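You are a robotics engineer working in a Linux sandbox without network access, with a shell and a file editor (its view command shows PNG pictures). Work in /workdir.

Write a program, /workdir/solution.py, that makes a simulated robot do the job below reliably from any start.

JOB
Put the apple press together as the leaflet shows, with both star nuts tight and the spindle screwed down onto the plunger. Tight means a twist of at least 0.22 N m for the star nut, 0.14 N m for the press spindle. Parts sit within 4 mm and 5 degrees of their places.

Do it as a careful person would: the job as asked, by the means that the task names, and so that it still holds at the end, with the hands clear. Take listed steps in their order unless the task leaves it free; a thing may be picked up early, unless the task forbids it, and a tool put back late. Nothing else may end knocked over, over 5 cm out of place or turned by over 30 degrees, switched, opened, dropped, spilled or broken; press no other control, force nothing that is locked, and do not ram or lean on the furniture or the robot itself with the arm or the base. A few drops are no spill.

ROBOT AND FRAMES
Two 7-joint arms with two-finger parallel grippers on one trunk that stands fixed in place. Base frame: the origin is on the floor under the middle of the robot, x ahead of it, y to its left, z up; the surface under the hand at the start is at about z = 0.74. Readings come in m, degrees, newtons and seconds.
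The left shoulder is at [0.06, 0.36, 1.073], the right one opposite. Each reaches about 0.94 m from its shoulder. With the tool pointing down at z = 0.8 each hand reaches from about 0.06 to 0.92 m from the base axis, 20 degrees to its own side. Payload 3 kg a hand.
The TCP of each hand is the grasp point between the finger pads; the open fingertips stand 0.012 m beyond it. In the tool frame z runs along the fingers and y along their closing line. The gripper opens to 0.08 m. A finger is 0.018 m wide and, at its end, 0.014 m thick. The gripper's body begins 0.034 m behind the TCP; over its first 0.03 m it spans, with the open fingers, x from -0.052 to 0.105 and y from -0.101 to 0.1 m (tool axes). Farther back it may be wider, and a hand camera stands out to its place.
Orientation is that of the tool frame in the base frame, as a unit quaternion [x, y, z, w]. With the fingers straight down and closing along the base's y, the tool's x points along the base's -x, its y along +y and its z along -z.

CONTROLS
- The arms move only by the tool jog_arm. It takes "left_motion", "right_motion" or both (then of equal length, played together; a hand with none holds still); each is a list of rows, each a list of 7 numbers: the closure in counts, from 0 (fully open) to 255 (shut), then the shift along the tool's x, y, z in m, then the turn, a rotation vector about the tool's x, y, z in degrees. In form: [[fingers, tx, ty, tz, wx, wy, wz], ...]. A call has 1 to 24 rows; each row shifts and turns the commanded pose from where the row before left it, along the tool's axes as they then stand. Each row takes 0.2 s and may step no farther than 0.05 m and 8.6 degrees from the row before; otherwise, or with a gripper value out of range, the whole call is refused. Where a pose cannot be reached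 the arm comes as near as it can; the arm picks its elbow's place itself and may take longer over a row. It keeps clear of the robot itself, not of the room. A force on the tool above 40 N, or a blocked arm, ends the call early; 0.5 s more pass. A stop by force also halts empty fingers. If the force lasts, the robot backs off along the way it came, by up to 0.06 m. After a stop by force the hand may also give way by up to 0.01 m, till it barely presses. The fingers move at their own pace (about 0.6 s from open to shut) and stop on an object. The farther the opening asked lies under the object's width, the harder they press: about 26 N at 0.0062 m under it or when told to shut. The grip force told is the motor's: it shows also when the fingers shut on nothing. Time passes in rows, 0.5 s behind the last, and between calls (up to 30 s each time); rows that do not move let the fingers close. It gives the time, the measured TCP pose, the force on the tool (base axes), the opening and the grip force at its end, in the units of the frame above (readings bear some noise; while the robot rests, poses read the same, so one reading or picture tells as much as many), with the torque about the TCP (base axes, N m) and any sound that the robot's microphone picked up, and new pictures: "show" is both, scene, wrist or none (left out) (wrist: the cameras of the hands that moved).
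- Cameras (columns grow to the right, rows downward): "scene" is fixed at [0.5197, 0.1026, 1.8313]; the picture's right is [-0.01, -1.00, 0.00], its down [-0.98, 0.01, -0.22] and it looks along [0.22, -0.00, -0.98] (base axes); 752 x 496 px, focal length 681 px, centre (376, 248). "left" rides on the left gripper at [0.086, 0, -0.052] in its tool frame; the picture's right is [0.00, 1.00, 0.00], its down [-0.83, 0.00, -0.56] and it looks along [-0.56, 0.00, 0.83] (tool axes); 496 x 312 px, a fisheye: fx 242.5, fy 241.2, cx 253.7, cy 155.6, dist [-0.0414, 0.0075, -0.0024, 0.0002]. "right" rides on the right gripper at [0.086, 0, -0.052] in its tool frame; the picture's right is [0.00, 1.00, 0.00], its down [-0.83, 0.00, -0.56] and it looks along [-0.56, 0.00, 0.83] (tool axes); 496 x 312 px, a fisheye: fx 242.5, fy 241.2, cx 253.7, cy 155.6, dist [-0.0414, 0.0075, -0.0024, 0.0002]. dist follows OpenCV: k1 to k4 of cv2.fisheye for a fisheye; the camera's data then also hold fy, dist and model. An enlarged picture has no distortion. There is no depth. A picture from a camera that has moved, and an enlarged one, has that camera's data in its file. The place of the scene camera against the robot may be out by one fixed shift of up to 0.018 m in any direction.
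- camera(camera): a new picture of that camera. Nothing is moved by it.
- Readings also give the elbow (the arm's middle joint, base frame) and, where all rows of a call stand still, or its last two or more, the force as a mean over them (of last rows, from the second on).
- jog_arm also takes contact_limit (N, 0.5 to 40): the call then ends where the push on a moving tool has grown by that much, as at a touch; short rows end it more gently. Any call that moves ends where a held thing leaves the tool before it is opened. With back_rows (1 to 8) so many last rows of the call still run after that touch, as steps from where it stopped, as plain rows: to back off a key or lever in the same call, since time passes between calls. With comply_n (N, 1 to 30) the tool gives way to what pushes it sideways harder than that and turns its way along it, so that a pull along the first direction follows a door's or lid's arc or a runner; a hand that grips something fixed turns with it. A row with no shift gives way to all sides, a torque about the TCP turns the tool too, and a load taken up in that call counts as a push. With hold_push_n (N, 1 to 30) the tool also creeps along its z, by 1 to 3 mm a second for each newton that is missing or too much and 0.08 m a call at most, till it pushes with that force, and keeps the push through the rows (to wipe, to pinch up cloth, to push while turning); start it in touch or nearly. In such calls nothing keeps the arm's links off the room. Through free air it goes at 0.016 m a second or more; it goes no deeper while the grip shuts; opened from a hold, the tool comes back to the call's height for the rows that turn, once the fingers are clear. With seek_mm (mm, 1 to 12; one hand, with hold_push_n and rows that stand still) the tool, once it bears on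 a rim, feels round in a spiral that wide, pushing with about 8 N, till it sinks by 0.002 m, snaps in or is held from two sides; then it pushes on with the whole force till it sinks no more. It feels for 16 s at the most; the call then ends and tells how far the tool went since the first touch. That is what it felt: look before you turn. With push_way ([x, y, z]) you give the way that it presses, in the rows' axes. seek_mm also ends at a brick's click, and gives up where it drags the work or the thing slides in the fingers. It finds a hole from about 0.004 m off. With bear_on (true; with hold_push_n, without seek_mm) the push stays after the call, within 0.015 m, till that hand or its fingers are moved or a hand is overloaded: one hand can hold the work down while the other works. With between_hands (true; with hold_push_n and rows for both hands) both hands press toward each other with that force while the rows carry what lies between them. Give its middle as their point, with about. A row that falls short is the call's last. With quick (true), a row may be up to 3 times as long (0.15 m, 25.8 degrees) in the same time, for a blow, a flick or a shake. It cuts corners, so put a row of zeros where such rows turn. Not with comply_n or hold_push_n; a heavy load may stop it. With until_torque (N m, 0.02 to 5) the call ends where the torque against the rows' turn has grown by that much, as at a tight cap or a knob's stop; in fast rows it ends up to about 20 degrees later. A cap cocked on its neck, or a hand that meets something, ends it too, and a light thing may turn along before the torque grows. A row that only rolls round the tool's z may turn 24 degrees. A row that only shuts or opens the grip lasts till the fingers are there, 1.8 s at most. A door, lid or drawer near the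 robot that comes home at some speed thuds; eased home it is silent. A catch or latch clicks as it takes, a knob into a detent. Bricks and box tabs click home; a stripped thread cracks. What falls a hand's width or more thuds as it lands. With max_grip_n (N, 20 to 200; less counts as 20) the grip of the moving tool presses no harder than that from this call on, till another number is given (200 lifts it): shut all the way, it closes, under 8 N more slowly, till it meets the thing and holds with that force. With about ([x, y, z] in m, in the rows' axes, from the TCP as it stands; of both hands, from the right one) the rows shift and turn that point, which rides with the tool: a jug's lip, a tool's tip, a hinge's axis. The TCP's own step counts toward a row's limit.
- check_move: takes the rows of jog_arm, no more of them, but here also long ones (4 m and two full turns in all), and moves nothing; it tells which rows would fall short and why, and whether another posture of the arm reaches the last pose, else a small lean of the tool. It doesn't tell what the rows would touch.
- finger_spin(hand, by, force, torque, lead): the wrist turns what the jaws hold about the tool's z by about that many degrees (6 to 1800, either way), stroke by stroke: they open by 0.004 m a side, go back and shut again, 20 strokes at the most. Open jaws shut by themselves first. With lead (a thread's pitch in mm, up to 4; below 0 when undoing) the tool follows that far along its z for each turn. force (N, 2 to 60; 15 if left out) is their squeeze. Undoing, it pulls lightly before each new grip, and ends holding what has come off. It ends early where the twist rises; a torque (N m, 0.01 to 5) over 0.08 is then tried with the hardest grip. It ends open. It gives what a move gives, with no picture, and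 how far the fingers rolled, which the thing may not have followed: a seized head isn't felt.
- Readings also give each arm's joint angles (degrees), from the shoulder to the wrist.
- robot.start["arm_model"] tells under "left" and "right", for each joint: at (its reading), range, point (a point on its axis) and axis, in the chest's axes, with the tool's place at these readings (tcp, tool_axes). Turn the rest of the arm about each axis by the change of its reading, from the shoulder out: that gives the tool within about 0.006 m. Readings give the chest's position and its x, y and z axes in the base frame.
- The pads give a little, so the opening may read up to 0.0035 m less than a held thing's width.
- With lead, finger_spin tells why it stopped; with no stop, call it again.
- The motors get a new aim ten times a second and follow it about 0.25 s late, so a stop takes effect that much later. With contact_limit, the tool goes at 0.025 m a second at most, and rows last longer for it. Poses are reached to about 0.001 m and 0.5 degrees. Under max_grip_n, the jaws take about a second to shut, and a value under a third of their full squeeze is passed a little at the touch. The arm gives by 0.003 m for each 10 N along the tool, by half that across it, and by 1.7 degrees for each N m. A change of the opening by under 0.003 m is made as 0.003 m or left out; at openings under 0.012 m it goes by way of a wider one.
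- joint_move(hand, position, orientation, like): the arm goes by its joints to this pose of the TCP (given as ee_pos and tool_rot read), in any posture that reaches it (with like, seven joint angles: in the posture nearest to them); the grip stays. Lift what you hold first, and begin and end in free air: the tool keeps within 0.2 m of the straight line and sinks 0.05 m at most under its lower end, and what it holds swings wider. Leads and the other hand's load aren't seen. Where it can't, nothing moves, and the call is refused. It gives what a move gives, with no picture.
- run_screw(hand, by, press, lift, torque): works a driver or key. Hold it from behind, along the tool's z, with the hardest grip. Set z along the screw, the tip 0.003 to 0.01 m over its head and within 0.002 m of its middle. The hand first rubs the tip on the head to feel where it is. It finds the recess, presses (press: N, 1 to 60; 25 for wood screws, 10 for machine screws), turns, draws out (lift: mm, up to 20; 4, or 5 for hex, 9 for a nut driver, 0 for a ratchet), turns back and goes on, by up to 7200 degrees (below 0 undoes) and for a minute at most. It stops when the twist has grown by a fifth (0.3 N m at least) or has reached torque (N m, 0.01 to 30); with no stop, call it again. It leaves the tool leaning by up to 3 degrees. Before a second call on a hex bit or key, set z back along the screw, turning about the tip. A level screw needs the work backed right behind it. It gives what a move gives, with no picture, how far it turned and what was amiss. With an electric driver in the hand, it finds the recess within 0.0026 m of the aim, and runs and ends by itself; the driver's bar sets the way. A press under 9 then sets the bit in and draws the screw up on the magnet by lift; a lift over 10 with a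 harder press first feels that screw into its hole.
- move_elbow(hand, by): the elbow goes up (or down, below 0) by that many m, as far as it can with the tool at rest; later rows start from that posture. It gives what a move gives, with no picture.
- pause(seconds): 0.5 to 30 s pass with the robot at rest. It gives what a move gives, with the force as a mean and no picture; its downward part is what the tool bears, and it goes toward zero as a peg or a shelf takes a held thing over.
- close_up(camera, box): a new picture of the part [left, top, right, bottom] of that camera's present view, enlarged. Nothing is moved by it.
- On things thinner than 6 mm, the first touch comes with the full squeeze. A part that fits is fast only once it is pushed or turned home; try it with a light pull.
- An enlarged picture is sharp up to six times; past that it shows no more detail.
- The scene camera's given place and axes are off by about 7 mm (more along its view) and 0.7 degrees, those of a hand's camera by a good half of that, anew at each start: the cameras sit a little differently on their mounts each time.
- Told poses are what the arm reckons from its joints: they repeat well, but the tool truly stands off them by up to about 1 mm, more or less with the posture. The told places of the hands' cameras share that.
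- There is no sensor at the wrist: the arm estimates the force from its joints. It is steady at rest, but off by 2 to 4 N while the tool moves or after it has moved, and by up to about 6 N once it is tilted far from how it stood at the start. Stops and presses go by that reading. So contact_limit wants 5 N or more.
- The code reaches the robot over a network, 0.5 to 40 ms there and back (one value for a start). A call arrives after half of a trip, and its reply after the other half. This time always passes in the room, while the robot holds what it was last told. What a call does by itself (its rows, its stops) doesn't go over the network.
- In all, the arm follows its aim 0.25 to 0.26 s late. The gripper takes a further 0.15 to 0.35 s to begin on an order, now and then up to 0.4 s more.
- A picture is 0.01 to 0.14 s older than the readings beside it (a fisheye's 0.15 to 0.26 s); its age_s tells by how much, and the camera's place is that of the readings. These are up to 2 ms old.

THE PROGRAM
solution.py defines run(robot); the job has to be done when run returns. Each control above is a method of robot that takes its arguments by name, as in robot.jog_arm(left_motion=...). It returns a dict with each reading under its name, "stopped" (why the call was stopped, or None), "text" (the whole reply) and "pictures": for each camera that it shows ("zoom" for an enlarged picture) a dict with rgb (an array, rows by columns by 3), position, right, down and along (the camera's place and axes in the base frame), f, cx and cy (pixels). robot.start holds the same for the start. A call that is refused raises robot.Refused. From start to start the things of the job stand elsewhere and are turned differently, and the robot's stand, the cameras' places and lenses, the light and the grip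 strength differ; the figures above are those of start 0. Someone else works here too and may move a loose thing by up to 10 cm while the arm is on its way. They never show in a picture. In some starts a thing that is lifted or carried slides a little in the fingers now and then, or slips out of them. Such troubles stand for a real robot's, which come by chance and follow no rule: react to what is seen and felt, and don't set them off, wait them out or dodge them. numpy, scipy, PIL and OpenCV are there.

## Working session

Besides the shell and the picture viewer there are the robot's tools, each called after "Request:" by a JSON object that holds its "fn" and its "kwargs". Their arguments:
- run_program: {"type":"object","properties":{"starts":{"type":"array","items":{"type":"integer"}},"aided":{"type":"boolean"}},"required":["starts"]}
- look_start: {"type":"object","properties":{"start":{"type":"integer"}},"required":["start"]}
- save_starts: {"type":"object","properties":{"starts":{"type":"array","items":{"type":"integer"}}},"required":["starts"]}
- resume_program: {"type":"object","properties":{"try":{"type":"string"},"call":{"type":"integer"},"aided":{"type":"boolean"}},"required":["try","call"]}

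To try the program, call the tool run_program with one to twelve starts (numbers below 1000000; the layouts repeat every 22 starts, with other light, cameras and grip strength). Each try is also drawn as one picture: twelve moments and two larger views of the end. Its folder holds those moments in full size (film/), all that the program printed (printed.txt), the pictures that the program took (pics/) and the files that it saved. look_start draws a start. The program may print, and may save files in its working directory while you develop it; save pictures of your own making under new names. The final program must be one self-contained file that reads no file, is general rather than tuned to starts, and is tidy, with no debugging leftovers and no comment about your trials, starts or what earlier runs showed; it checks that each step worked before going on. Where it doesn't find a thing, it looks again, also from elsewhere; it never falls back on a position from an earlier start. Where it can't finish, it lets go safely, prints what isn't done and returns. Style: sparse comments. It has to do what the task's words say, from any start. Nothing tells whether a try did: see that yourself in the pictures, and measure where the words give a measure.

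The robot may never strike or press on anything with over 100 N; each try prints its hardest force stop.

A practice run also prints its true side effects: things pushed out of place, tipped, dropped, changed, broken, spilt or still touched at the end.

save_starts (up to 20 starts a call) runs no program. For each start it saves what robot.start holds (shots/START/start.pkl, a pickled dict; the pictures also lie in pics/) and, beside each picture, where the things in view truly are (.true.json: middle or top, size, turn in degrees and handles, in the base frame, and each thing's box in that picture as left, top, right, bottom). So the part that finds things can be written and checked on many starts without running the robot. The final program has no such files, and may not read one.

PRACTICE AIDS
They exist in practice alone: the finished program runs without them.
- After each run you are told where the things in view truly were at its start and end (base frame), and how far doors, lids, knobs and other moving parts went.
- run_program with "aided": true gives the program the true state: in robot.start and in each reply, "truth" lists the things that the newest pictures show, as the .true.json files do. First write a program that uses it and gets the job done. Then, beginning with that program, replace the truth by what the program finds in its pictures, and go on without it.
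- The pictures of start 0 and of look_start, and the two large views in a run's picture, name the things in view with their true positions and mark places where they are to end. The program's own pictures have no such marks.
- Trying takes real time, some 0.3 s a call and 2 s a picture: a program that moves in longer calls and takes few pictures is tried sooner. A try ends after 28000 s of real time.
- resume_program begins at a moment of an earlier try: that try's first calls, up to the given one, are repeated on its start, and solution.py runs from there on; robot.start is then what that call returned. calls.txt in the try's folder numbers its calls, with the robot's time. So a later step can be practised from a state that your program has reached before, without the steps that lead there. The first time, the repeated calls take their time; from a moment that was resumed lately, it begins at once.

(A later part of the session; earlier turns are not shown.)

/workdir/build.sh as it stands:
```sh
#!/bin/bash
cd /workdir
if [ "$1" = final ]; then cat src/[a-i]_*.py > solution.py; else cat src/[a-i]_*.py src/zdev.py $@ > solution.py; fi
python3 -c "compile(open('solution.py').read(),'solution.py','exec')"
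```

Request:
{"fn": "run_program", "kwargs": {"starts": [167,160,159,164,170,169], "aided": true}}

```text
start 167: the program ran to its end; ended at 1363 s after 673 calls; force stops 0; side effects: none; picture: runs/058_start167/film.png
truly, at the start (base frame, m): juice dish middle [0.629, 0.349, 0.755], turned -95.0 degrees; slatted cage middle [0.795, 0.538, 0.782], turned -81.0 degrees; press plunger middle [0.802, 0.393, 0.798], turned -109.0 degrees; spacer tube middle [0.817, -0.148, 0.851], turned -79.0 degrees; spacer tube middle [0.83, -0.212, 0.851], turned -79.0 degrees; cross beam middle [0.576, -0.055, 0.755], turned -83.0 degrees; star nut middle [0.673, -0.053, 0.751], turned -84.0 degrees; star nut middle [0.727, -0.217, 0.751], turned -82.0 degrees; press spindle middle [0.846, -0.296, 0.792], turned -79.0 degrees; peg block middle [0.832, -0.222, 0.78], turned -79.0 degrees; apple press base middle [0.77, 0.11, 0.832], turned -90.0 degrees
truly, at the end (base frame, m): juice dish middle [0.771, 0.11, 0.772], turned -142.0 degrees; slatted cage middle [0.77, 0.11, 0.803], turned -104.0 degrees; press plunger middle [0.771, 0.109, 0.824], turned -109.0 degrees; spacer tube middle [0.77, 0.007, 0.823], turned -60.0 degrees; spacer tube middle [0.77, 0.213, 0.823], turned -90.0 degrees; cross beam middle [0.77, 0.109, 0.905], turned -90.0 degrees; star nut middle [0.77, 0.213, 0.923], turned -109.0 degrees; star nut middle [0.769, 0.007, 0.923], turned -94.0 degrees; press spindle middle [0.77, 0.109, 0.93], turned -32.0 degrees

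start 160: the program ran to its end; ended at 1439 s after 734 calls; force stops 0; side effects: none; picture: runs/058_start160/film.png
truly, at the start (base frame, m): juice dish middle [0.66, 0.35, 0.755], turned -90.0 degrees; slatted cage middle [0.807, 0.542, 0.782], turned -63.0 degrees; press plunger middle [0.836, 0.385, 0.798], turned -81.0 degrees; spacer tube middle [0.87, -0.159, 0.851], turned -115.0 degrees; spacer tube middle [0.843, -0.218, 0.851], turned -115.0 degrees; cross beam middle [0.609, -0.125, 0.755], turned -107.0 degrees; star nut middle [0.788, -0.072, 0.751], turned -128.0 degrees; star nut middle [0.719, -0.126, 0.751], turned -97.0 degrees; press spindle middle [0.807, -0.295, 0.792], turned -115.0 degrees; apple press base middle [0.77, 0.11, 0.832], turned -90.0 degrees
truly, at the end (base frame, m): juice dish middle [0.77, 0.11, 0.772], turned -147.0 degrees; slatted cage middle [0.77, 0.11, 0.803], turned -94.0 degrees; press plunger middle [0.771, 0.11, 0.824], turned -157.0 degrees; spacer tube middle [0.769, 0.007, 0.823], turned -105.0 degrees; spacer tube middle [0.77, 0.213, 0.823], turned -112.0 degrees; cross beam middle [0.77, 0.109, 0.905], turned -90.0 degrees; star nut middle [0.77, 0.007, 0.923], turned 178.0 degrees; star nut middle [0.77, 0.213, 0.923], turned -118.0 degrees; press spindle middle [0.77, 0.109, 0.93], turned -82.0 degrees

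start 159: the program ran to its end; ended at 1402 s after 736 calls; force stops 0; side effects: none; picture: runs/058_start159/film.png
truly, at the start (base frame, m): juice dish middle [0.659, 0.337, 0.755], turned -85.0 degrees; slatted cage middle [0.788, 0.511, 0.782], turned -80.0 degrees; press plunger middle [0.853, 0.326, 0.798], turned -107.0 degrees; spacer tube middle [0.804, -0.094, 0.851], turned -84.0 degrees; spacer tube middle [0.811, -0.159, 0.851], turned -84.0 degrees; cross beam middle [0.595, -0.146, 0.755], turned -74.0 degrees; star nut middle [0.699, -0.138, 0.751], turned -119.0 degrees; star nut middle [0.69, -0.204, 0.751], turned -95.0 degrees; press spindle middle [0.82, -0.243, 0.792], turned -84.0 degrees; peg block middle [0.812, -0.169, 0.78], turned -84.0 degrees; apple press base middle [0.77, 0.11, 0.832], turned -90.0 degrees
truly, at the end (base frame, m): juice dish middle [0.77, 0.109, 0.772], turned -146.0 degrees; slatted cage middle [0.77, 0.11, 0.803], turned -108.0 degrees; press plunger middle [0.769, 0.111, 0.824], turned -122.0 degrees; spacer tube middle [0.77, 0.213, 0.823], turned -30.0 degrees; spacer tube middle [0.769, 0.007, 0.823], turned -83.0 degrees; cross beam middle [0.77, 0.109, 0.905], turned -91.0 degrees; star nut middle [0.77, 0.213, 0.923], turned -130.0 degrees; star nut middle [0.77, 0.007, 0.923], turned -101.0 degrees; press spindle middle [0.77, 0.109, 0.93], turned -82.0 degrees
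trouble: the plunger has slid to the fingertips

start 164: the program ran to its end; ended at 1376 s after 677 calls; force stops 0; side effects: none; picture: runs/058_start164/film.png
truly, at the start (base frame, m): juice dish middle [0.63, 0.382, 0.755], turned -89.0 degrees; slatted cage middle [0.798, 0.523, 0.782], turned -108.0 degrees; press plunger middle [0.783, 0.341, 0.798], turned -111.0 degrees; spacer tube middle [0.784, -0.079, 0.851], turned -90.0 degrees; spacer tube middle [0.785, -0.144, 0.851], turned -90.0 degrees; cross beam middle [0.621, -0.215, 0.755], turned -97.0 degrees; star nut middle [0.703, -0.083, 0.751], turned -96.0 degrees; star nut middle [0.7, -0.234, 0.751], turned -96.0 degrees; press spindle middle [0.786, -0.229, 0.792], turned -90.0 degrees; apple press base middle [0.77, 0.11, 0.832], turned -90.0 degrees; peg block middle [0.785, -0.154, 0.78], turned -90.0 degrees
truly, at the end (base frame, m): juice dish middle [0.77, 0.109, 0.772], turned -146.0 degrees; slatted cage middle [0.77, 0.109, 0.803], turned -137.0 degrees; press plunger middle [0.77, 0.111, 0.824], turned -97.0 degrees; spacer tube middle [0.769, 0.213, 0.823], turned -29.0 degrees; spacer tube middle [0.77, 0.007, 0.823], turned -95.0 degrees; cross beam middle [0.769, 0.109, 0.905], turned -90.0 degrees; star nut middle [0.77, 0.213, 0.923], turned -132.0 degrees; star nut middle [0.77, 0.007, 0.923], turned -87.0 degrees; press spindle middle [0.769, 0.109, 0.93], turned -82.0 degrees

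start 170: the program ran to its end; ended at 1385 s after 725 calls; force stops 0; side effects: none; picture: runs/058_start170/film.png
truly, at the start (base frame, m): juice dish middle [0.628, 0.338, 0.755], turned -84.0 degrees; slatted cage middle [0.71, 0.537, 0.782], turned -71.0 degrees; press plunger middle [0.795, 0.302, 0.798], turned -101.0 degrees; spacer tube middle [0.821, -0.144, 0.851], turned -91.0 degrees; spacer tube middle [0.82, -0.209, 0.851], turned -91.0 degrees; cross beam middle [0.616, -0.151, 0.755], turned -92.0 degrees; star nut middle [0.75, -0.051, 0.751], turned -91.0 degrees; star nut middle [0.737, -0.118, 0.751], turned -87.0 degrees; press spindle middle [0.818, -0.294, 0.792], turned -91.0 degrees; apple press base middle [0.77, 0.11, 0.832], turned -90.0 degrees
truly, at the end (base frame, m): juice dish middle [0.77, 0.111, 0.772], turned -124.0 degrees; slatted cage middle [0.769, 0.11, 0.803], turned -94.0 degrees; press plunger middle [0.769, 0.111, 0.824], turned -72.0 degrees; spacer tube middle [0.769, 0.213, 0.823], turned -122.0 degrees; spacer tube middle [0.77, 0.008, 0.823], turned -77.0 degrees; cross beam middle [0.77, 0.109, 0.905], turned -90.0 degrees; star nut middle [0.77, 0.007, 0.923], turned -173.0 degrees; star nut middle [0.77, 0.213, 0.923], turned -129.0 degrees; press spindle middle [0.77, 0.109, 0.93], turned -95.0 degrees

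start 169: the program ran to its end; ended at 1413 s after 720 calls; force stops 0; side effects: none; picture: runs/058_start169/film.png
truly, at the start (base frame, m): juice dish middle [0.661, 0.332, 0.755], turned -90.0 degrees; slatted cage middle [0.83, 0.504, 0.782], turned -70.0 degrees; press plunger middle [0.838, 0.333, 0.798], turned -111.0 degrees; spacer tube middle [0.865, -0.102, 0.851], turned -111.0 degrees; spacer tube middle [0.842, -0.163, 0.851], turned -111.0 degrees; cross beam middle [0.631, -0.194, 0.755], turned -95.0 degrees; star nut middle [0.698, -0.141, 0.751], turned -104.0 degrees; star nut middle [0.707, -0.249, 0.751], turned -91.0 degrees; press spindle middle [0.813, -0.243, 0.792], turned -111.0 degrees; peg block middle [0.839, -0.173, 0.78], turned -111.0 degrees; apple press base middle [0.77, 0.11, 0.832], turned -90.0 degrees
truly, at the end (base frame, m): juice dish middle [0.77, 0.111, 0.772], turned -134.0 degrees; slatted cage middle [0.769, 0.11, 0.803], turned -94.0 degrees; press plunger middle [0.77, 0.111, 0.824], turned -126.0 degrees; spacer tube middle [0.769, 0.008, 0.823], turned -105.0 degrees; spacer tube middle [0.771, 0.212, 0.823], turned -90.0 degrees; cross beam middle [0.769, 0.109, 0.905], turned -90.0 degrees; star nut middle [0.77, 0.213, 0.923], turned -109.0 degrees; star nut middle [0.769, 0.007, 0.923], turned -94.0 degrees; press spindle middle [0.769, 0.109, 0.93], turned -93.0 degrees
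```

```bash
cd /workdir && cat > t51.py <<'EOF'
import glob,re,sys
for f in sorted(glob.glob(f'runs/{sys.argv[1]}_*/dev.txt')):
    out=[]
    for l in open(f):
        m=re.search(r'@@ (spin|wrench|come_to) \w+ ([\d.]+),([\d.-]+),([\d.]+)',l)
        if not m or float(m[4])<900 or float(m[4])>950: continue
        N=[tuple(map(int,n)) for n in re.findall(r'nut\((\d+),(-?\d+);(-?\d+)\)',l) if abs(int(n[1])-float(m[3]))<10]
        if not N: continue
        if m[1]=='come_to': y0=N[0][2]; out.append('\n    '); 
        out.append('%s%d@%d,%d'%(m[1][0],(y0-N[0][2]+180)%360-180,N[0][0],N[0][1]))
    print(f[5:17],' '.join(out))
EOF
python3 t51.py 058
```

```text
058_start159 
     c0@770,213 s0@770,213 s0@770,213 s0@770,213 s12@770,213 w24@770,213 
     c0@770,7 s0@770,7 s1@770,7 s1@770,7 s16@770,7 w26@770,7 w26@770,7 w27@770,7
058_start160 
     c0@770,213 s0@770,213 s0@770,213 s0@770,213 s11@770,213 w28@770,213 
     c0@770,7 s0@770,7 s2@770,7 s2@770,7 s17@770,7 w33@770,7
058_start164 
     c0@770,213 s0@770,213 s0@770,213 s-1@770,213 s20@770,213 w27@770,213 w27@770,213 w27@770,213 
     c0@770,7 s0@770,7 s1@770,7 s1@770,7 s17@770,7 w28@770,7
058_start167 
     c0@770,213 s0@770,213 s1@770,213 s1@770,213 s32@770,213 w50@770,213 
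     c0@770,7 s1@770,7 s2@770,7 s2@770,7 s17@770,7 w35@769,7
058_start169 
     c0@770,213 s1@770,213 s0@770,213 s1@770,213 s16@770,213 w34@770,213 
     c0@770,7 s1@770,7 s2@770,7 s3@770,7 s17@770,7 w34@769,7
058_start170 
     c0@770,213 s0@770,213 s0@770,213 s-1@770,213 s17@770,213 w23@770,213 w24@770,213 w24@770,213 
     c0@770,7 s1@770,7 s1@770,7 s2@770,7 s18@770,7 w24@770,7 w24@770,7 w25@770,7
```

```bash
cd /workdir && grep -l -E "moment" src/*.py; ls runs | sed -E 's/_.*//' | sort -u | tr '\n' ' '; grep -l -E "Mz|moment|M \[" runs/0[0-4]*/printed.txt runs/0[0-4]*/dev.txt 2>/dev/null | head -20; cat src/x5.py src/x4.py | cut -c1-220
```

```text
src/x4.py
src/x5.py
src/xlib.py
src/zcreep.py
003 004 005 006 007 008 009 010 011 012 013 014 015 016 017 018 019 020 021 022 023 024 025 026 027 028 029 030 031 032 033 034 035 036 037 038 039 040 041 042 043 044 045 046 047 048 049 050 051 052 053 054 055 056 057 058 runs/016_start2/printed.txt
runs/017_start2/printed.txt
runs/030_start6/printed.txt
runs/032_start11/printed.txt
runs/033_start11/printed.txt
runs/034_start11/printed.txt
runs/035_start11/printed.txt
runs/036_start11/printed.txt
runs/037_start11/printed.txt
runs/041_start45/printed.txt
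runs/024_start0/dev.txt
runs/026_start1/dev.txt
runs/026_start3/dev.txt
runs/027_start0/dev.txt
runs/027_start2/dev.txt
runs/027_start4/dev.txt
runs/027_start5/dev.txt
runs/028_start4/dev.txt
runs/028_start9/dev.txt
runs/029_start10/dev.txt
import numpy as np
def nut(r): return [t['yaw'] for t in r.get('truth') or [] if t['name']=='star nut' and t['centre'][2]>0.9]
def run(robot):
    def jog(rows, **k): return robot.jog_arm(left_motion=rows, **k)
    O = 76
    def roll(c, a, step):
        n = max(1, int(np.ceil(abs(a) / step)))
        return jog([[c, 0, 0, 0, 0, 0, a / n]] * n + [[c, 0, 0, 0, 0, 0, 0]] * 2)
    r = roll(O, -BACK, 8)
    r = jog([[255, 0, 0, 0, 0, 0, 0]] * 3, max_grip_n=200)
    print('grip', r['left_width'], r['left_finger_force'], nut(r))
    for k in range(20):
        r = roll(255, 4, 4)
        print(4 * (k + 1), r['left_width'], r['left_moment'][2], nut(r), end=' | ')
    r = jog([[O, 0, 0, 0, 0, 0, 0]] * 3)
    print(nut(r))
BACK = 17
def run(robot):
    side='left'
    def rd(r):
        R=Rotation.from_quat(r[side+'_tool_rot']).as_matrix(); return heading(R[:,0])
    def tr(r):
        T=[t for t in r.get('truth',[]) if t['name'] in('press spindle','apple press base') and t['centre'][2]>0.82 and t['centre'][1]<0.15]
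        return [(round(t['centre'][0]*1000),round(t['centre'][1]*1000),round(t['centre'][2]*1000),t['yaw']) for t in T]
    def rep(tag,r):
        print(tag,'yaw %.1f'%rd(r),'Mz',r[side+'_moment'][2],r[side+'_ft_force'],r[side+'_width'],r[side+'_finger_force'],tr(r),(r['stopped'] or '')[:10],[l[-8:] for l in r['text'].split('\n') if 'heard' in l or 'rolled'
    robot.camera(camera='left')
    rep('idle',robot.pause(seconds=0.6))
    for tq in (0.1,0.15,0.2,0.28):
        rep('spin %.2f'%tq,robot.finger_spin(hand='left',by=60,force=20,torque=tq,lead=2))
    for grip in (20,20,200,200):
        robot.jog_arm(left_motion=[[0,0,0,0,0,0,-12.0]]*2+[[0,0,0,0,0,0,0]])
        rep('shut',robot.jog_arm(left_motion=[[255,0,0,0,0,0,0]]*3,max_grip_n=grip))
        rep('roll %d'%grip,robot.jog_arm(left_motion=[[255,0,0,0,0,0,4]]*6))
        robot.jog_arm(left_motion=[[0,0,0,0,0,0,0]]*3)
```

```bash
cd /workdir && for s in 170 167; do grep -E "finger_spin|@@ wrench|^ *[0-9]+ wrench" runs/058_start$s/dev.txt | cut -c1-230 | sed -n 3,12p; done
```

```text
 428    call 515 finger_spin ['fingers rolled: 720.0']
 439    call 519 finger_spin ['fingers rolled: 26.0', 'stopped: the twist at the wrist rose to the torque asked for']
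 446 wrench [  1.  20. 200.][(' nut', '770.0,213.0', -128.0), ('base', '770.0,110.0', -90.0)]  [5s c526 v122]
 446 @@ wrench left 769.9,213.7,926.4 beam(770,109;-90) tube(770,8;-77) tube(769,213;-122)  nut(770,213;-128) F [0.0, -0.5, 1.4] M [0.06, 0.03, -0.12]
 452 wrench [ 12.  12. 200.][(' nut', '770.0,213.0', -129.0), ('base', '770.0,110.0', -90.0)]  [4s c533 v123]
 452 @@ wrench left 769.9,212.3,926.7 beam(770,109;-90) tube(770,8;-77) tube(769,213;-122)  nut(770,213;-129) F [0.3, 0.0, 1.1] M [-0.1, 0.0, -0.25]
 458 wrench [ 12.  12. 200.][(' nut', '770.0,213.0', -129.0), ('base', '770.0,110.0', -90.0)]  [5s c540 v124]
 458 @@ wrench left 768.6,211.6,926.9 beam(770,109;-90) tube(770,8;-77) tube(769,213;-122)  nut(770,213;-129) F [1.4, 0.0, 2.2] M [0.03, 0.16, 0.06]
 543    call 608 finger_spin ['fingers rolled: 720.0']
 582    call 612 finger_spin ['fingers rolled: 720.0']
 401    call 489 finger_spin ['fingers rolled: 720.0']
 415    call 493 finger_spin ['fingers rolled: 21.0', 'stopped: the twist at the wrist rose to the torque asked for']
 421 wrench [ 29.  20. 200.][(' nut', '770.0,213.0', -109.0), ('base', '770.0,110.0', -90.0)]  [4s c500 v106]
 421 @@ wrench left 770.4,213.3,926.9 beam(770,109;-90) tube(770,7;-60) tube(770,213;-90)  nut(770,213;-109) F [0.7, -0.5, 1.1] M [0.11, 0.23, -0.1]
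 505    call 566 finger_spin ['fingers rolled: 720.0']
 543    call 570 finger_spin ['fingers rolled: 720.0']
 586    call 574 finger_spin ['fingers rolled: 720.0']
 602    call 578 finger_spin ['fingers rolled: 11.0', 'stopped: the twist at the wrist rose to the torque asked for']
 610 wrench [  0.  20. 200.][(' nut', '769.0,7.0', -94.0), ('base', '770.0,110.0', -90.0)]  [6s c585 v124]
 610 @@ wrench left 770.6,7.8,926.7 beam(770,109;-90) tube(770,7;-60) tube(770,213;-90)  nut(769,7;-94)  nut(770,213;-109) F [-0.5, 1.6, 1.5] M [-0.22, 0.11, 0.07]
```

```bash
cd /workdir/runs && for d in 016_start2 017_start2 030_start6 032_start11 033_start11 034_start11 035_start11 041_start45; do echo "== $d"; cut -c1-175 $d/printed.txt | head -n 26; done | head -c 14000
```

```text
== 016_start2
   truth [([0.775, -0.155, 0.751], 0, -91.0, [0.74, 0.762]), ([0.771, 0.008, 0.94], 0, -55.0, [0.929, 0.951])]
[l] go t=306.5 p=769.9,6.5,936.2 e=-0.1,0.0,11.7 re=-0.3,0.2,-0.1 F=0.6,-1.6,0.1 M=0.16,0.22,0.19 w=35.7 ff=21.7 q=27,59,-1,47,1,74,-4 STOP
   truth [([0.775, -0.155, 0.751], 0, -91.0, [0.74, 0.762]), ([0.77, 0.007, 0.932], 0, -55.0, [0.921, 0.943])]
[l] spin {'by': 360, 'lead': 1.5, 'force': 20} t=326.1 p=771.1,6.5,935.7 e=0.0,0.0,0.0 re=0.0,0.0,0.0 F=1.5,-1.1,-1.0 M=0.09,0.20,0.09 w=54.5 ff=0.0
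      ['fingers rolled: 360.0', 'strokes: 3']
   truth [([0.775, -0.155, 0.751], 0, -91.0, [0.74, 0.762]), ([0.77, 0.007, 0.93], 0, -55.0, [0.919, 0.941])]
[l] spin {'by': 1080, 'lead': 1.5, 'force': 20, 'torque': 0.3} t=388.4 p=769.4,6.3,932.9 e=0.0,0.0,0.0 re=0.0,0.0,0.0 F=1.5,-0.1,-1.8 M=-0.03,0.28,-0.02 w=54.5 ff=0.1
      ['fingers rolled: 910.0', 'strokes: 6']
   truth [([0.775, -0.155, 0.751], 0, -91.0, [0.74, 0.762]), ([0.77, 0.007, 0.927], 0, 115.0, [0.916, 0.938])]
[l] spin {'by': 1080, 'lead': 1.5, 'force': 20, 'torque': 0.3} t=449.6 p=771.0,5.3,931.7 e=0.0,0.0,0.0 re=0.0,0.0,0.0 F=1.4,0.4,-1.1 M=-0.19,0.25,0.14 w=54.1 ff=0.1
      ['fingers rolled: 900.0', 'strokes: 6']
   truth [([0.775, -0.155, 0.751], 0, -91.0, [0.74, 0.762]), ([0.77, 0.007, 0.923], 0, -62.0, [0.912, 0.934])]
[l] spin {'by': 1080, 'lead': 1.5, 'force': 20, 'torque': 0.3} t=471.0 p=770.2,4.9,931.9 e=0.0,0.0,0.0 re=0.0,0.0,0.0 F=1.0,0.9,-0.5 M=-0.20,0.04,-0.01 w=53.6 ff=0.1 STOP
      ['fingers rolled: 2.0', 'strokes: 2', 'stopped: the twist at the wrist rose to the torque asked for']
   truth [([0.775, -0.155, 0.751], 0, -91.0, [0.74, 0.762]), ([0.77, 0.007, 0.923], 0, -75.0, [0.912, 0.934])]
time: 471.0
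left_ee_pos: [0.7702, 0.0049, 0.9319]
left_tool_rot: [0.495, 0.869, 0.002, -0.001]
left_ft_force: [1.0, 0.9, -0.5]
left_mean force: [0.95, 0.81, -0.5]
left_moment: [-0.2, 0.04, -0.01]
left_width: 0.0536
left_finger_force: 0.1
left_joint angles: [24.2, 59.6, 5.2, 45.9, -5.0, 74.7, -31.0]
left_elbow: [0.343, 0.2239, 1.1619]
right_ee_pos: [0.6801, -0.17, 0.9791]
== 017_start2
[l] go t=472.6 p=769.9,7.0,927.4 e=-0.1,0.0,-1.1 re=0.0,0.0,0.0 F=1.2,0.3,-0.5 M=0.01,0.23,0.03 w=53.6 ff=0.0 q=24,59,5,47,-5,74,-31
[l] back t=473.3 p=770.0,7.1,927.5 e=0.0,0.1,-1.0 re=-0.0,-0.0,2.9 F=0.7,0.7,0.0 M=-0.05,0.08,0.09 w=53.6 ff=0.0
[l] fw t=474.0 p=769.9,6.8,927.5 e=-0.1,-0.2,-1.0 re=0.0,-0.2,-0.0 F=1.1,0.0,0.1 M=0.02,0.28,0.08 w=53.6 ff=0.1
[l] grip t=475.7 p=769.5,6.6,927.5 e=-0.5,-0.4,-1.0 re=0.0,0.0,-0.2 F=1.5,-3.7,0.8 M=0.05,0.29,-0.03 w=34.7 ff=21.6
2 roll 119.07 M [0.11 0.11 0.42] F [-1.5 -4.1 -0.8] 0.0347 [-76.0] []
2 roll 117.23 M [0.07 0.08 0.42] F [-1.7 -2.7 -0.6] 0.0347 [-78.0] []
2 roll 115.32 M [-0.19  0.24  0.34] F [-5.  -0.4  0.9] 0.0347 [-79.0] []
2 roll 113.67 M [-0.18  0.09  0.53] F [-3.4 -1.9  1.6] 0.0347 [-80.0] []
2 roll 111.76 M [-0.02 -0.12  0.51] F [ 0.6 -4.8 -1.1] 0.0347 [-81.0] []
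2 roll 109.63 M [-0.11  0.07  0.44] F [-3.1 -1.9  1.7] 0.0352 [-82.0] []
2 roll 107.5 M [-0.36  0.27  0.57] F [-1.2 -2.6 -0.4] 0.0352 [-82.0] []
2 roll 105.53 M [-0.15  0.38  0.48] F [ 1.1 -4.1 -0.2] 0.0354 [-82.0] []
2 roll 103.65 M [-0.14 -0.17  0.33] F [-2.7 -3.   0.7] 0.0357 [-82.0] []
2 roll 101.28 M [-0.13 -0.09  0.3 ] F [-5.2 -0.6  2.9] 0.0357 [-82.0] []
2 roll 99.41 M [-0.17  0.51  0.42] F [-0.6  0.7  0.6] 0.0357 [-82.0] []
2 roll 97.38 M [-0.02  0.    0.56] F [-0.2 -0.5  0.3] 0.0357 [-83.0] []
-2 roll 97.86 M [-0.16  0.06 -0.25] F [ 0.6  0.3 -0.6] 0.0359 [-82.0] []
-2 roll 99.98 M [-0.03  0.11 -0.44] F [-3.9  2.9  1.5] 0.0357 [-82.0] []
-2 roll 102.02 M [-0.06  0.3  -0.42] F [-1.2  1.5 -0.1] 0.0357 [-82.0] []
-2 roll 103.97 M [-0.17  0.37 -0.04] F [1.8 0.2 0.2] 0.0357 [-82.0] []
[l] grip t=489.5 p=769.2,7.1,927.2 e=0.0,0.1,0.1 re=-0.0,0.2,0.2 F=0.5,-0.2,0.7 M=-0.13,0.14,0.14 w=59.6 ff=0.0
[l] go t=490.6 p=769.0,7.1,986.8 e=-0.2,0.1,-0.3 re=-0.0,0.2,0.7 F=0.6,1.2,-2.0 M=-0.20,0.10,0.03 w=59.6 ff=0.1 q=23,59,8,39,-7,82,-47
[l] go t=494.4 p=546.8,396.5,1051.2 e=-3.2,-3.5,1.2 re=0.1,-0.2,0.6 F=0.5,0.3,-1.4 M=-0.14,-0.01,0.12 w=59.6 ff=0.1 q=4,-9,-8,132,-2,57,-3
[r] go t=496.7 p=699.6,-198.9,1000.1 e=-0.4,1.1,0.1 re=0.1,0.2,0.1 F=-0.8,1.0,0.3 M=-0.15,0.29,0.10 w=59.6 ff=0.1 q=60,21,-46,118,29,24,-15
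[r] go t=498.3 p=822.2,-238.9,902.2 e=-0.5,-0.0,-0.3 re=0.1,0.3,0.0 F=-0.3,0.2,0.7 M=-0.22,0.42,0.10 w=79.6 ff=0.1 q=36,47,-31,90,43,29,-27
[r] go t=502.1 p=855.7,-232.9,830.0 e=-0.3,0.1,0.0 re=0.1,0.2,0.1 F=-0.3,0.2,0.6 M=-0.19,0.32,0.01 w=79.6 ff=0.1 q=31,60,-28,76,46,28,-26
== 030_start6
out [0.6632, -0.131, 0.962] [-0.7, 1.3, -0.2] None
pause [0.6632, -0.131, 0.9622] [-0.9, 1.3, -0.5] None
feel [0.663, -0.131, 0.9613] [-0.8, 0.3, -0.4] stopped in row 2 (right hand): the force on the tool changed by as much as was asked; the commanded pose now lies on the row's l
pause [0.6631, -0.131, 0.9614] [-0.6, 0.4, -0.2] None
zero [0.6631, -0.131, 0.9614] [-0.5, 0.4, -0.2] None
down10 [0.6634, -0.1313, 0.9516] [-2.4, 0.4, -2.2] None
up20 [0.6634, -0.1308, 0.9716] [-0.9, 0.1, 0.2] None
feel [0.6634, -0.1308, 0.9713] [-0.1, -0.6, 0.3] stopped in row 2 (right hand): the force on the tool changed by as much as was asked; the commanded pose now lies on the row's
pause [0.6635, -0.1308, 0.9712] [-0.2, -0.7, 0.4] None
zero [0.6635, -0.1308, 0.9712] [-0.2, -0.8, 0.2] None
down10 [0.6636, -0.1308, 0.9608] [0.4, 1.4, 0.4] None
up20 [0.6635, -0.1312, 0.9807] [0.0, 0.5, -0.8] None
feel [0.6635, -0.1308, 0.9796] [-0.1, 2.4, 1.0] stopped in row 2 (right hand): the force on the tool changed by as much as was asked; the commanded pose now lies on the row's 
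pause [0.6636, -0.1308, 0.9797] [0.0, 2.4, 1.0] None
zero [0.6636, -0.1308, 0.9797] [-0.2, 2.1, 1.1] None
down10 [0.6636, -0.1309, 0.9699] [-2.3, -1.2, 1.7] None
up20 [0.6638, -0.1309, 0.9897] [-0.9, 1.3, 2.8] None
time: 15.4
left_ee_pos: [0.5057, 0.2429, 1.0401]
left_tool_rot: [0.0, 1.0, 0.0, -0.001]
left_ft_force: [-0.6, -1.0, 0.3]
left_moment: [0.15, -0.1, 0.12]
left_width: 0.08
left_finger_force: 0.1
left_joint angles: [6.8, -12.8, 7.7, 137.6, 2.1, 55.2, 13.1]
left_elbow: [0.0691, 0.3481, 1.399]
== 032_start11
idle [0.02, -0.27, 0.09] [-2.1, -0.2, 0.0] [(770, 7, -49.0), (770, 110, -90.0)]
shut [0.08, -0.13, 0.11] [-3.0, 0.9, 1.2] 0.0356 33.0 [(770, 7, -49.0), (770, 110, -90.0)]
1 lag 0.11 0.11 Mz 0.21 0.16 [-1.2, 0.2, -0.2] 0.0356 [(770, 7, -50.0), (770, 110, -90.0)] [] J7 -48.9
2 lag 0.37 0.21 Mz 0.26 0.17 [-3.3, 2.6, 2.4] 0.0356 [(770, 7, -51.0), (770, 110, -90.0)] [] J7 -49.8
3 lag 0.31 0.31 Mz 0.16 0.12 [-2.8, 1.9, 2.6] 0.0356 [(770, 7, -52.0), (770, 110, -90.0)] [] J7 -50.7
4 lag 0.33 0.26 Mz 0.19 0.15 [-3.3, 2.3, 3.2] 0.0356 [(770, 7, -53.0), (770, 110, -90.0)] [] J7 -51.7
5 lag 0.36 0.36 Mz 0.11 0.00 [-6.1, 4.5, 2.9] 0.0356 [(770, 7, -54.0), (770, 110, -90.0)] [] J7 -52.6
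6 lag 0.31 0.22 Mz 0.16 0.08 [-3.8, 2.4, 3.0] 0.0356 [(770, 7, -55.0), (770, 110, -90.0)] [] J7 -53.6
7 lag 0.09 0.09 Mz 0.01 0.16 [5.3, -3.2, -0.8] 0.0356 [(770, 7, -56.0), (770, 110, -90.0)] [] J7 -54.7
8 lag 0.19 0.12 Mz 0.32 0.16 [1.1, -0.1, -0.5] 0.0356 [(769, 7, -57.0), (769, 110, -90.0)] [] J7 -55.6
9 lag 0.38 0.22 Mz 0.14 0.17 [-0.6, -0.4, 0.0] 0.0356 [(769, 7, -57.0), (769, 110, -90.0)] [] J7 -56.5
10 lag 0.41 0.33 Mz 0.21 0.28 [4.4, -3.5, 1.6] 0.0356 [(769, 7, -58.0), (769, 110, -90.0)] [] J7 -57.4
11 lag 0.36 0.19 Mz 0.30 0.01 [-7.5, 2.7, 4.6] 0.0356 [(769, 7, -59.0), (769, 110, -90.0)] [] J7 -58.5
12 lag 0.38 0.22 Mz 0.22 0.09 [0.0, -1.8, -0.9] 0.0356 [(769, 7, -60.0), (769, 110, -90.0)] [] J7 -59.3
13 lag 0.57 0.33 Mz 0.24 0.11 [-7.3, 1.8, 5.1] 0.0356 [(769, 7, -61.0), (769, 110, -90.0)] [] J7 -60.2
14 lag 0.52 0.28 Mz 0.32 0.07 [0.0, -2.9, 1.4] 0.0356 [(769, 7, -61.0), (769, 110, -90.0)] [] J7 -61.3
15 lag 0.47 0.31 Mz 0.20 0.02 [-1.4, -3.4, 1.2] 0.0356 [(769, 7, -62.0), (769, 110, -90.0)] [] J7 -62.2
16 lag 0.50 0.17 Mz 0.20 0.09 [-13.1, 2.7, 3.6] 0.0356 [(769, 7, -63.0), (769, 110, -90.0)] [] J7 -63.2
17 lag 0.52 0.28 Mz 0.07 0.01 [-5.5, -4.1, 1.6] 0.0356 [(769, 7, -63.0), (769, 110, -90.0)] [] J7 -64.1
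18 lag 0.47 0.14 Mz 0.44 0.25 [-7.2, -0.7, 1.4] 0.0356 [(769, 7, -64.0), (769, 110, -90.0)] [] J7 -65.2
19 lag 0.50 0.33 Mz 0.15 0.20 [3.3, -5.3, -0.8] 0.0356 [(769, 7, -64.0), (769, 110, -90.0)] [] J7 -65.9
20 lag 0.60 0.12 Mz 0.38 0.05 [-3.2, -4.7, -0.1] 0.0356 [(769, 7, -65.0), (769, 110, -90.0)] [] J7 -67.1
21 lag 0.55 0.38 Mz 0.21 0.18 [-13.3, 2.1, 3.5] 0.0356 [(769, 7, -65.0), (769, 110, -90.0)] [] J7 -68.0
22 lag 0.49 0.17 Mz 0.39 0.17 [-2.4, -4.8, 0.5] 0.0356 [(769, 7, -66.0), (769, 110, -90.0)] [] J7 -69.0
23 lag 0.43 0.11 Mz 0.30 0.12 [-1.8, -2.9, -0.6] 0.0354 [(768, 7, -66.0), (769, 110, -90.0)] [] J7 -69.9
24 lag 0.54 0.21 Mz 0.39 0.06 [-4.7, -2.5, 0.3] 0.0354 [(768, 7, -66.0), (769, 110, -90.0)] [] J7 -70.9
== 033_start11
idle [0.02, -0.27, 0.09] [-2.1, -0.2, 0.0] [(770, 7, -49.0), (770, 110, -90.0)]
shut [-0.18, 0.09, 0.04] [2.7, -1.0, 0.0] 0.0356 32.7 [(770, 7, -49.0), (770, 110, -90.0)]
1 lag 0.13 0.13 Mz 0.09 0.12 [-1.5, 0.9, 1.4] 0.0356 [(770, 7, -50.0), (770, 110, -90.0)] [] J7 -22.1
2 lag 0.26 0.26 Mz 0.13 0.15 [2.4, -2.1, 0.7] 0.0356 [(770, 7, -51.0), (770, 110, -90.0)] [] J7 -22.9
3 lag 0.33 0.23 Mz 0.19 0.14 [3.0, -2.8, -0.5] 0.0356 [(770, 7, -52.0), (770, 110, -90.0)] [] J7 -23.8
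4 lag 0.21 0.10 Mz 0.19 0.14 [-1.5, 2.2, 1.7] 0.0356 [(770, 7, -53.0), (770, 110, -90.0)] [] J7 -24.9
5 lag 0.18 0.18 Mz 0.24 0.19 [1.9, -0.7, -0.9] 0.0356 [(770, 7, -54.0), (770, 110, -90.0)] [] J7 -25.8
6 lag 0.26 0.16 Mz 0.28 0.19 [2.2, -0.5, 0.0] 0.0356 [(770, 7, -55.0), (770, 110, -90.0)] [] J7 -26.8
7 lag 0.23 0.23 Mz 0.21 0.16 [-2.4, 1.9, 0.7] 0.0356 [(770, 7, -56.0), (770, 110, -90.0)] [] J7 -27.7
8 lag 0.31 0.11 Mz 0.27 0.25 [5.9, -3.3, -0.7] 0.0356 [(770, 7, -57.0), (770, 110, -90.0)] [] J7 -28.7
9 lag 0.28 0.18 Mz 0.17 0.28 [5.7, -2.9, 0.1] 0.0356 [(770, 7, -57.0), (770, 110, -90.0)] [] J7 -29.5
10 lag 0.52 0.26 Mz 0.28 0.27 [3.6, -3.2, 0.4] 0.0356 [(770, 7, -58.0), (770, 110, -90.0)] [] J7 -30.5
11 lag 0.34 0.18 Mz 0.28 0.18 [-3.8, 0.1, 2.8] 0.0356 [(770, 7, -59.0), (770, 110, -90.0)] [] J7 -31.5
12 lag 0.41 0.26 Mz 0.21 0.10 [-3.1, 0.1, 2.7] 0.0356 [(770, 7, -60.0), (770, 110, -90.0)] [] J7 -32.4
13 lag 0.49 0.18 Mz 0.18 0.02 [-1.1, -0.7, 3.5] 0.0356 [(770, 7, -61.0), (770, 110, -90.0)] [] J7 -33.4
14 lag 0.51 0.25 Mz 0.24 -0.02 [-4.8, 1.0, 3.1] 0.0356 [(770, 7, -61.0), (770, 110, -90.0)] [] J7 -34.5
15 lag 0.58 0.33 Mz 0.17 0.07 [-3.4, 1.6, 3.6] 0.0356 [(770, 7, -62.0), (770, 110, -90.0)] [] J7 -35.3
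16 lag 0.41 0.09 Mz 0.25 0.13 [-6.1, 1.1, 4.0] 0.0356 [(770, 7, -63.0), (770, 110, -90.0)] [] J7 -36.4
17 lag 0.52 0.32 Mz 0.26 0.16 [-4.3, -0.1, 2.6] 0.0354 [(770, 7, -63.0), (770, 110, -90.0)] [] J7 -37.2
18 lag 0.44 0.18 Mz 0.42 0.12 [0.9, -1.3, 0.8] 0.0354 [(770, 7, -64.0), (770, 110, -90.0)] [] J7 -38.3
19 lag 0.51 0.36 Mz 0.36 0.03 [-0.8, -1.8, 0.4] 0.0354 [(770, 7, -65.0), (770, 110, -90.0)] [] J7 -39.1
20 lag 0.53 0.27 Mz 0.38 0.05 [-2.9, 0.3, 1.4] 0.0354 [(770, 7, -65.0), (770, 110, -90.0)] [] J7 -40.2
21 lag 0.61 0.29 Mz 0.21 0.30 [2.8, -1.9, -0.6] 0.0354 [(770, 7, -66.0), (770, 110, -90.0)] [] J7 -41.0
22 lag 0.56 0.21 Mz 0.31 0.21 [2.2, -2.3, -0.9] 0.0354 [(770, 7, -66.0), (770, 110, -90.0)] [] J7 -42.1
23 lag 0.64 0.32 Mz 0.29 0.20 [1.2, -1.3, -1.2] 0.0354 [(770, 7, -66.0), (770, 110, -90.0)] [] J7 -42.9
24 lag 0.49 0.08 Mz 0.27 0.19 [3.0, -2.8, -1.5] 0.0354 [(770, 7, -66.0), (770, 110, -90.0)] [] J7 -44.1
== 034_start11
idle yaw 103.1 Mz 0.09 [-2.0, -0.4, 0.0] 0.0548 [(770, 7, -49.0), (770, 110, -90.0)] None [] t 1090.7
spin 0.15 yaw 95.7 Mz 0.11 [-0.9, 0.6, 2.1] 0.0548 [(770, 7, -57.0), (770, 110, -90.0)] the twist at the wrist rose to the torque asked for ['fingers rolled: 1.0'] t 1103.8
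spin 0.20 yaw 92.9 Mz -0.05 [-0.1, -0.3, -0.2] 0.0548 [(770, 7, -61.0), (770, 110, -90.0)] the twist at the wrist rose to the torque asked for ['fingers rolled: 2.0'] t 1116.8
spin 0.25 yaw 91.6 Mz 0.06 [-0.2, -0.2, -0.1] 0.0543 [(770, 7, -67.0), (770, 110, -90.0)] the twist at the wrist rose to the torque asked for ['fingers rolled: 1.0'] t 1129.7
spin 0.30 yaw 88.5 Mz 0.11 [-0.2, -2.1, 0.3] 0.0545 [(770, 7, -67.0), (770, 110, -90.0)] the twist at the wrist rose to the torque asked for ['fingers rolled: 1.0'] t 1142.4
spin 0.35 yaw 64.8 Mz 0.07 [-0.8, -2.0, 0.2] 0.0548 [(769, 7, -69.0), (769, 110, -90.0)] the twist at the wrist rose to the torque asked for ['fingers rolled: 22.0'] t 1156.9
spin 0.45 yaw 3.4 Mz 0.02 [-0.5, 1.1, -0.7] 0.0537 [(769, 7, -72.0), (769, 110, -90.0)] None ['fingers rolled: 60.0'] t 1174.2
spin 0.60 yaw 4.5 Mz -0.01 [-1.9, -0.7, 1.2] 0.0529 [(769, 7, -72.0), (769, 110, -90.0)] None ['fingers rolled: 60.0'] t 1190.4
spin 0.80 yaw 6.0 Mz 0.12 [-1.4, -2.0, -0.2] 0.0532 [(769, 7, -73.0), (769, 110, -90.0)] None ['fingers rolled: 60.0'] t 1207.2
spin 1.20 yaw 7.6 Mz -0.01 [0.0, -0.2, 0.3] 0.0543 [(769, 7, -73.0), (769, 110, -90.0)] None ['fingers rolled: 60.0'] t 1222.8
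spin force 60 yaw 10.1 Mz 0.2 [-0.2, 0.1, -0.3] 0.0537 [(769, 7, -82.0), (769, 110, -90.0)] None ['fingers rolled: 60.0'] t 1238.8
== 035_start11
idle yaw 103.1 Mz 0.09 [-2.0, -0.4, 0.0] 0.0548 0.0 [(770, 7, -49.0), (770, 110, -90.0)]  []
spin yaw 73.0 Mz 0.07 [0.0, 1.5, 0.6] 0.0543 0.0 [(770, 7, -71.0), (770, 110, -90.0)]  ['fingers rolled: 30.0']
spin yaw 43.1 Mz 0.06 [-0.6, -1.3, -0.2] 0.0545 0.1 [(769, 7, -81.0), (769, 110, -90.0)]  ['fingers rolled: 30.0']
spin yaw 13.1 Mz 0.01 [-0.8, -1.1, -0.2] 0.0545 0.1 [(769, 7, -81.0), (769, 110, -90.0)]  ['fingers rolled: 30.0']
spin yaw -17.1 Mz 0.1 [-0.2, 0.1, 0.5] 0.0545 0.0 [(769, 7, -81.0), (769, 110, -90.0)]  ['fingers rolled: 30.0']
shut yaw 7.2 Mz -0.14 [-2.1, 1.1, 1.3] 0.0354 33.3 [(769, 7, -81.0), (769, 110, -90.0)]  []
roll 4 yaw -16.1 Mz 0.62 [0.8, 2.7, 0.6] 0.0354 32.9 [(769, 7, -81.0), (769, 110, -90.0)]  []
shut yaw 7.3 Mz 0.16 [-7.4, 3.9, 1.7] 0.0354 33.4 [(769, 7, -81.0), (769, 110, -90.0)]  []
roll 8 yaw -15.7 Mz 0.76 [0.7, 0.4, 0.4] 0.0354 32.9 [(769, 7, -82.0), (769, 1
```

```bash
cd /workdir && ./build.sh final && cp solution.py final_v3.py && rm -rf src_v3 && cp -r src src_v3 && wc -l solution.py && diff final_v2.py solution.py; grep -c -E "zdev|TRUTH|pickle|say\(" solution.py
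```

```text
1809 solution.py
1709c1709
<         """See how a part stands on its thread and centre the open fingers on it; returns how far down it has come."""
---
>         """See how a part stands on its thread and set the open fingers about it; returns how far down it has come."""
1724,1727c1724,1729
<         part.pose = Pose([*part.seat.p[:2], pose.p[2]], rz(pose.yaw))
<         arm.opening = part.grasps[0].opening
<         arm.move(Pose(part.pose.at(part.grasps[0].pose.p) - view.shift, swing(arm.aim.axis, -UP) @ arm.aim.R), 0.005)
<         return part.seat.p[2] - part.pose.p[2]
---
>         depth, grasp = part.seat.p[2] - pose.p[2], part.grasps[0]
>         part.pose = Pose(part.seat.p - UP * min(depth, part.thread.travel), rz(pose.yaw))
>         # The hand keeps to the seat's axis: each grip draws the loose base toward the hand.
>         arm.opening = grasp.opening
>         arm.move(Pose(part.pose.at(grasp.pose.p), swing(arm.aim.axis, -UP) @ arm.aim.R), 0.005)
>         return depth
0
```

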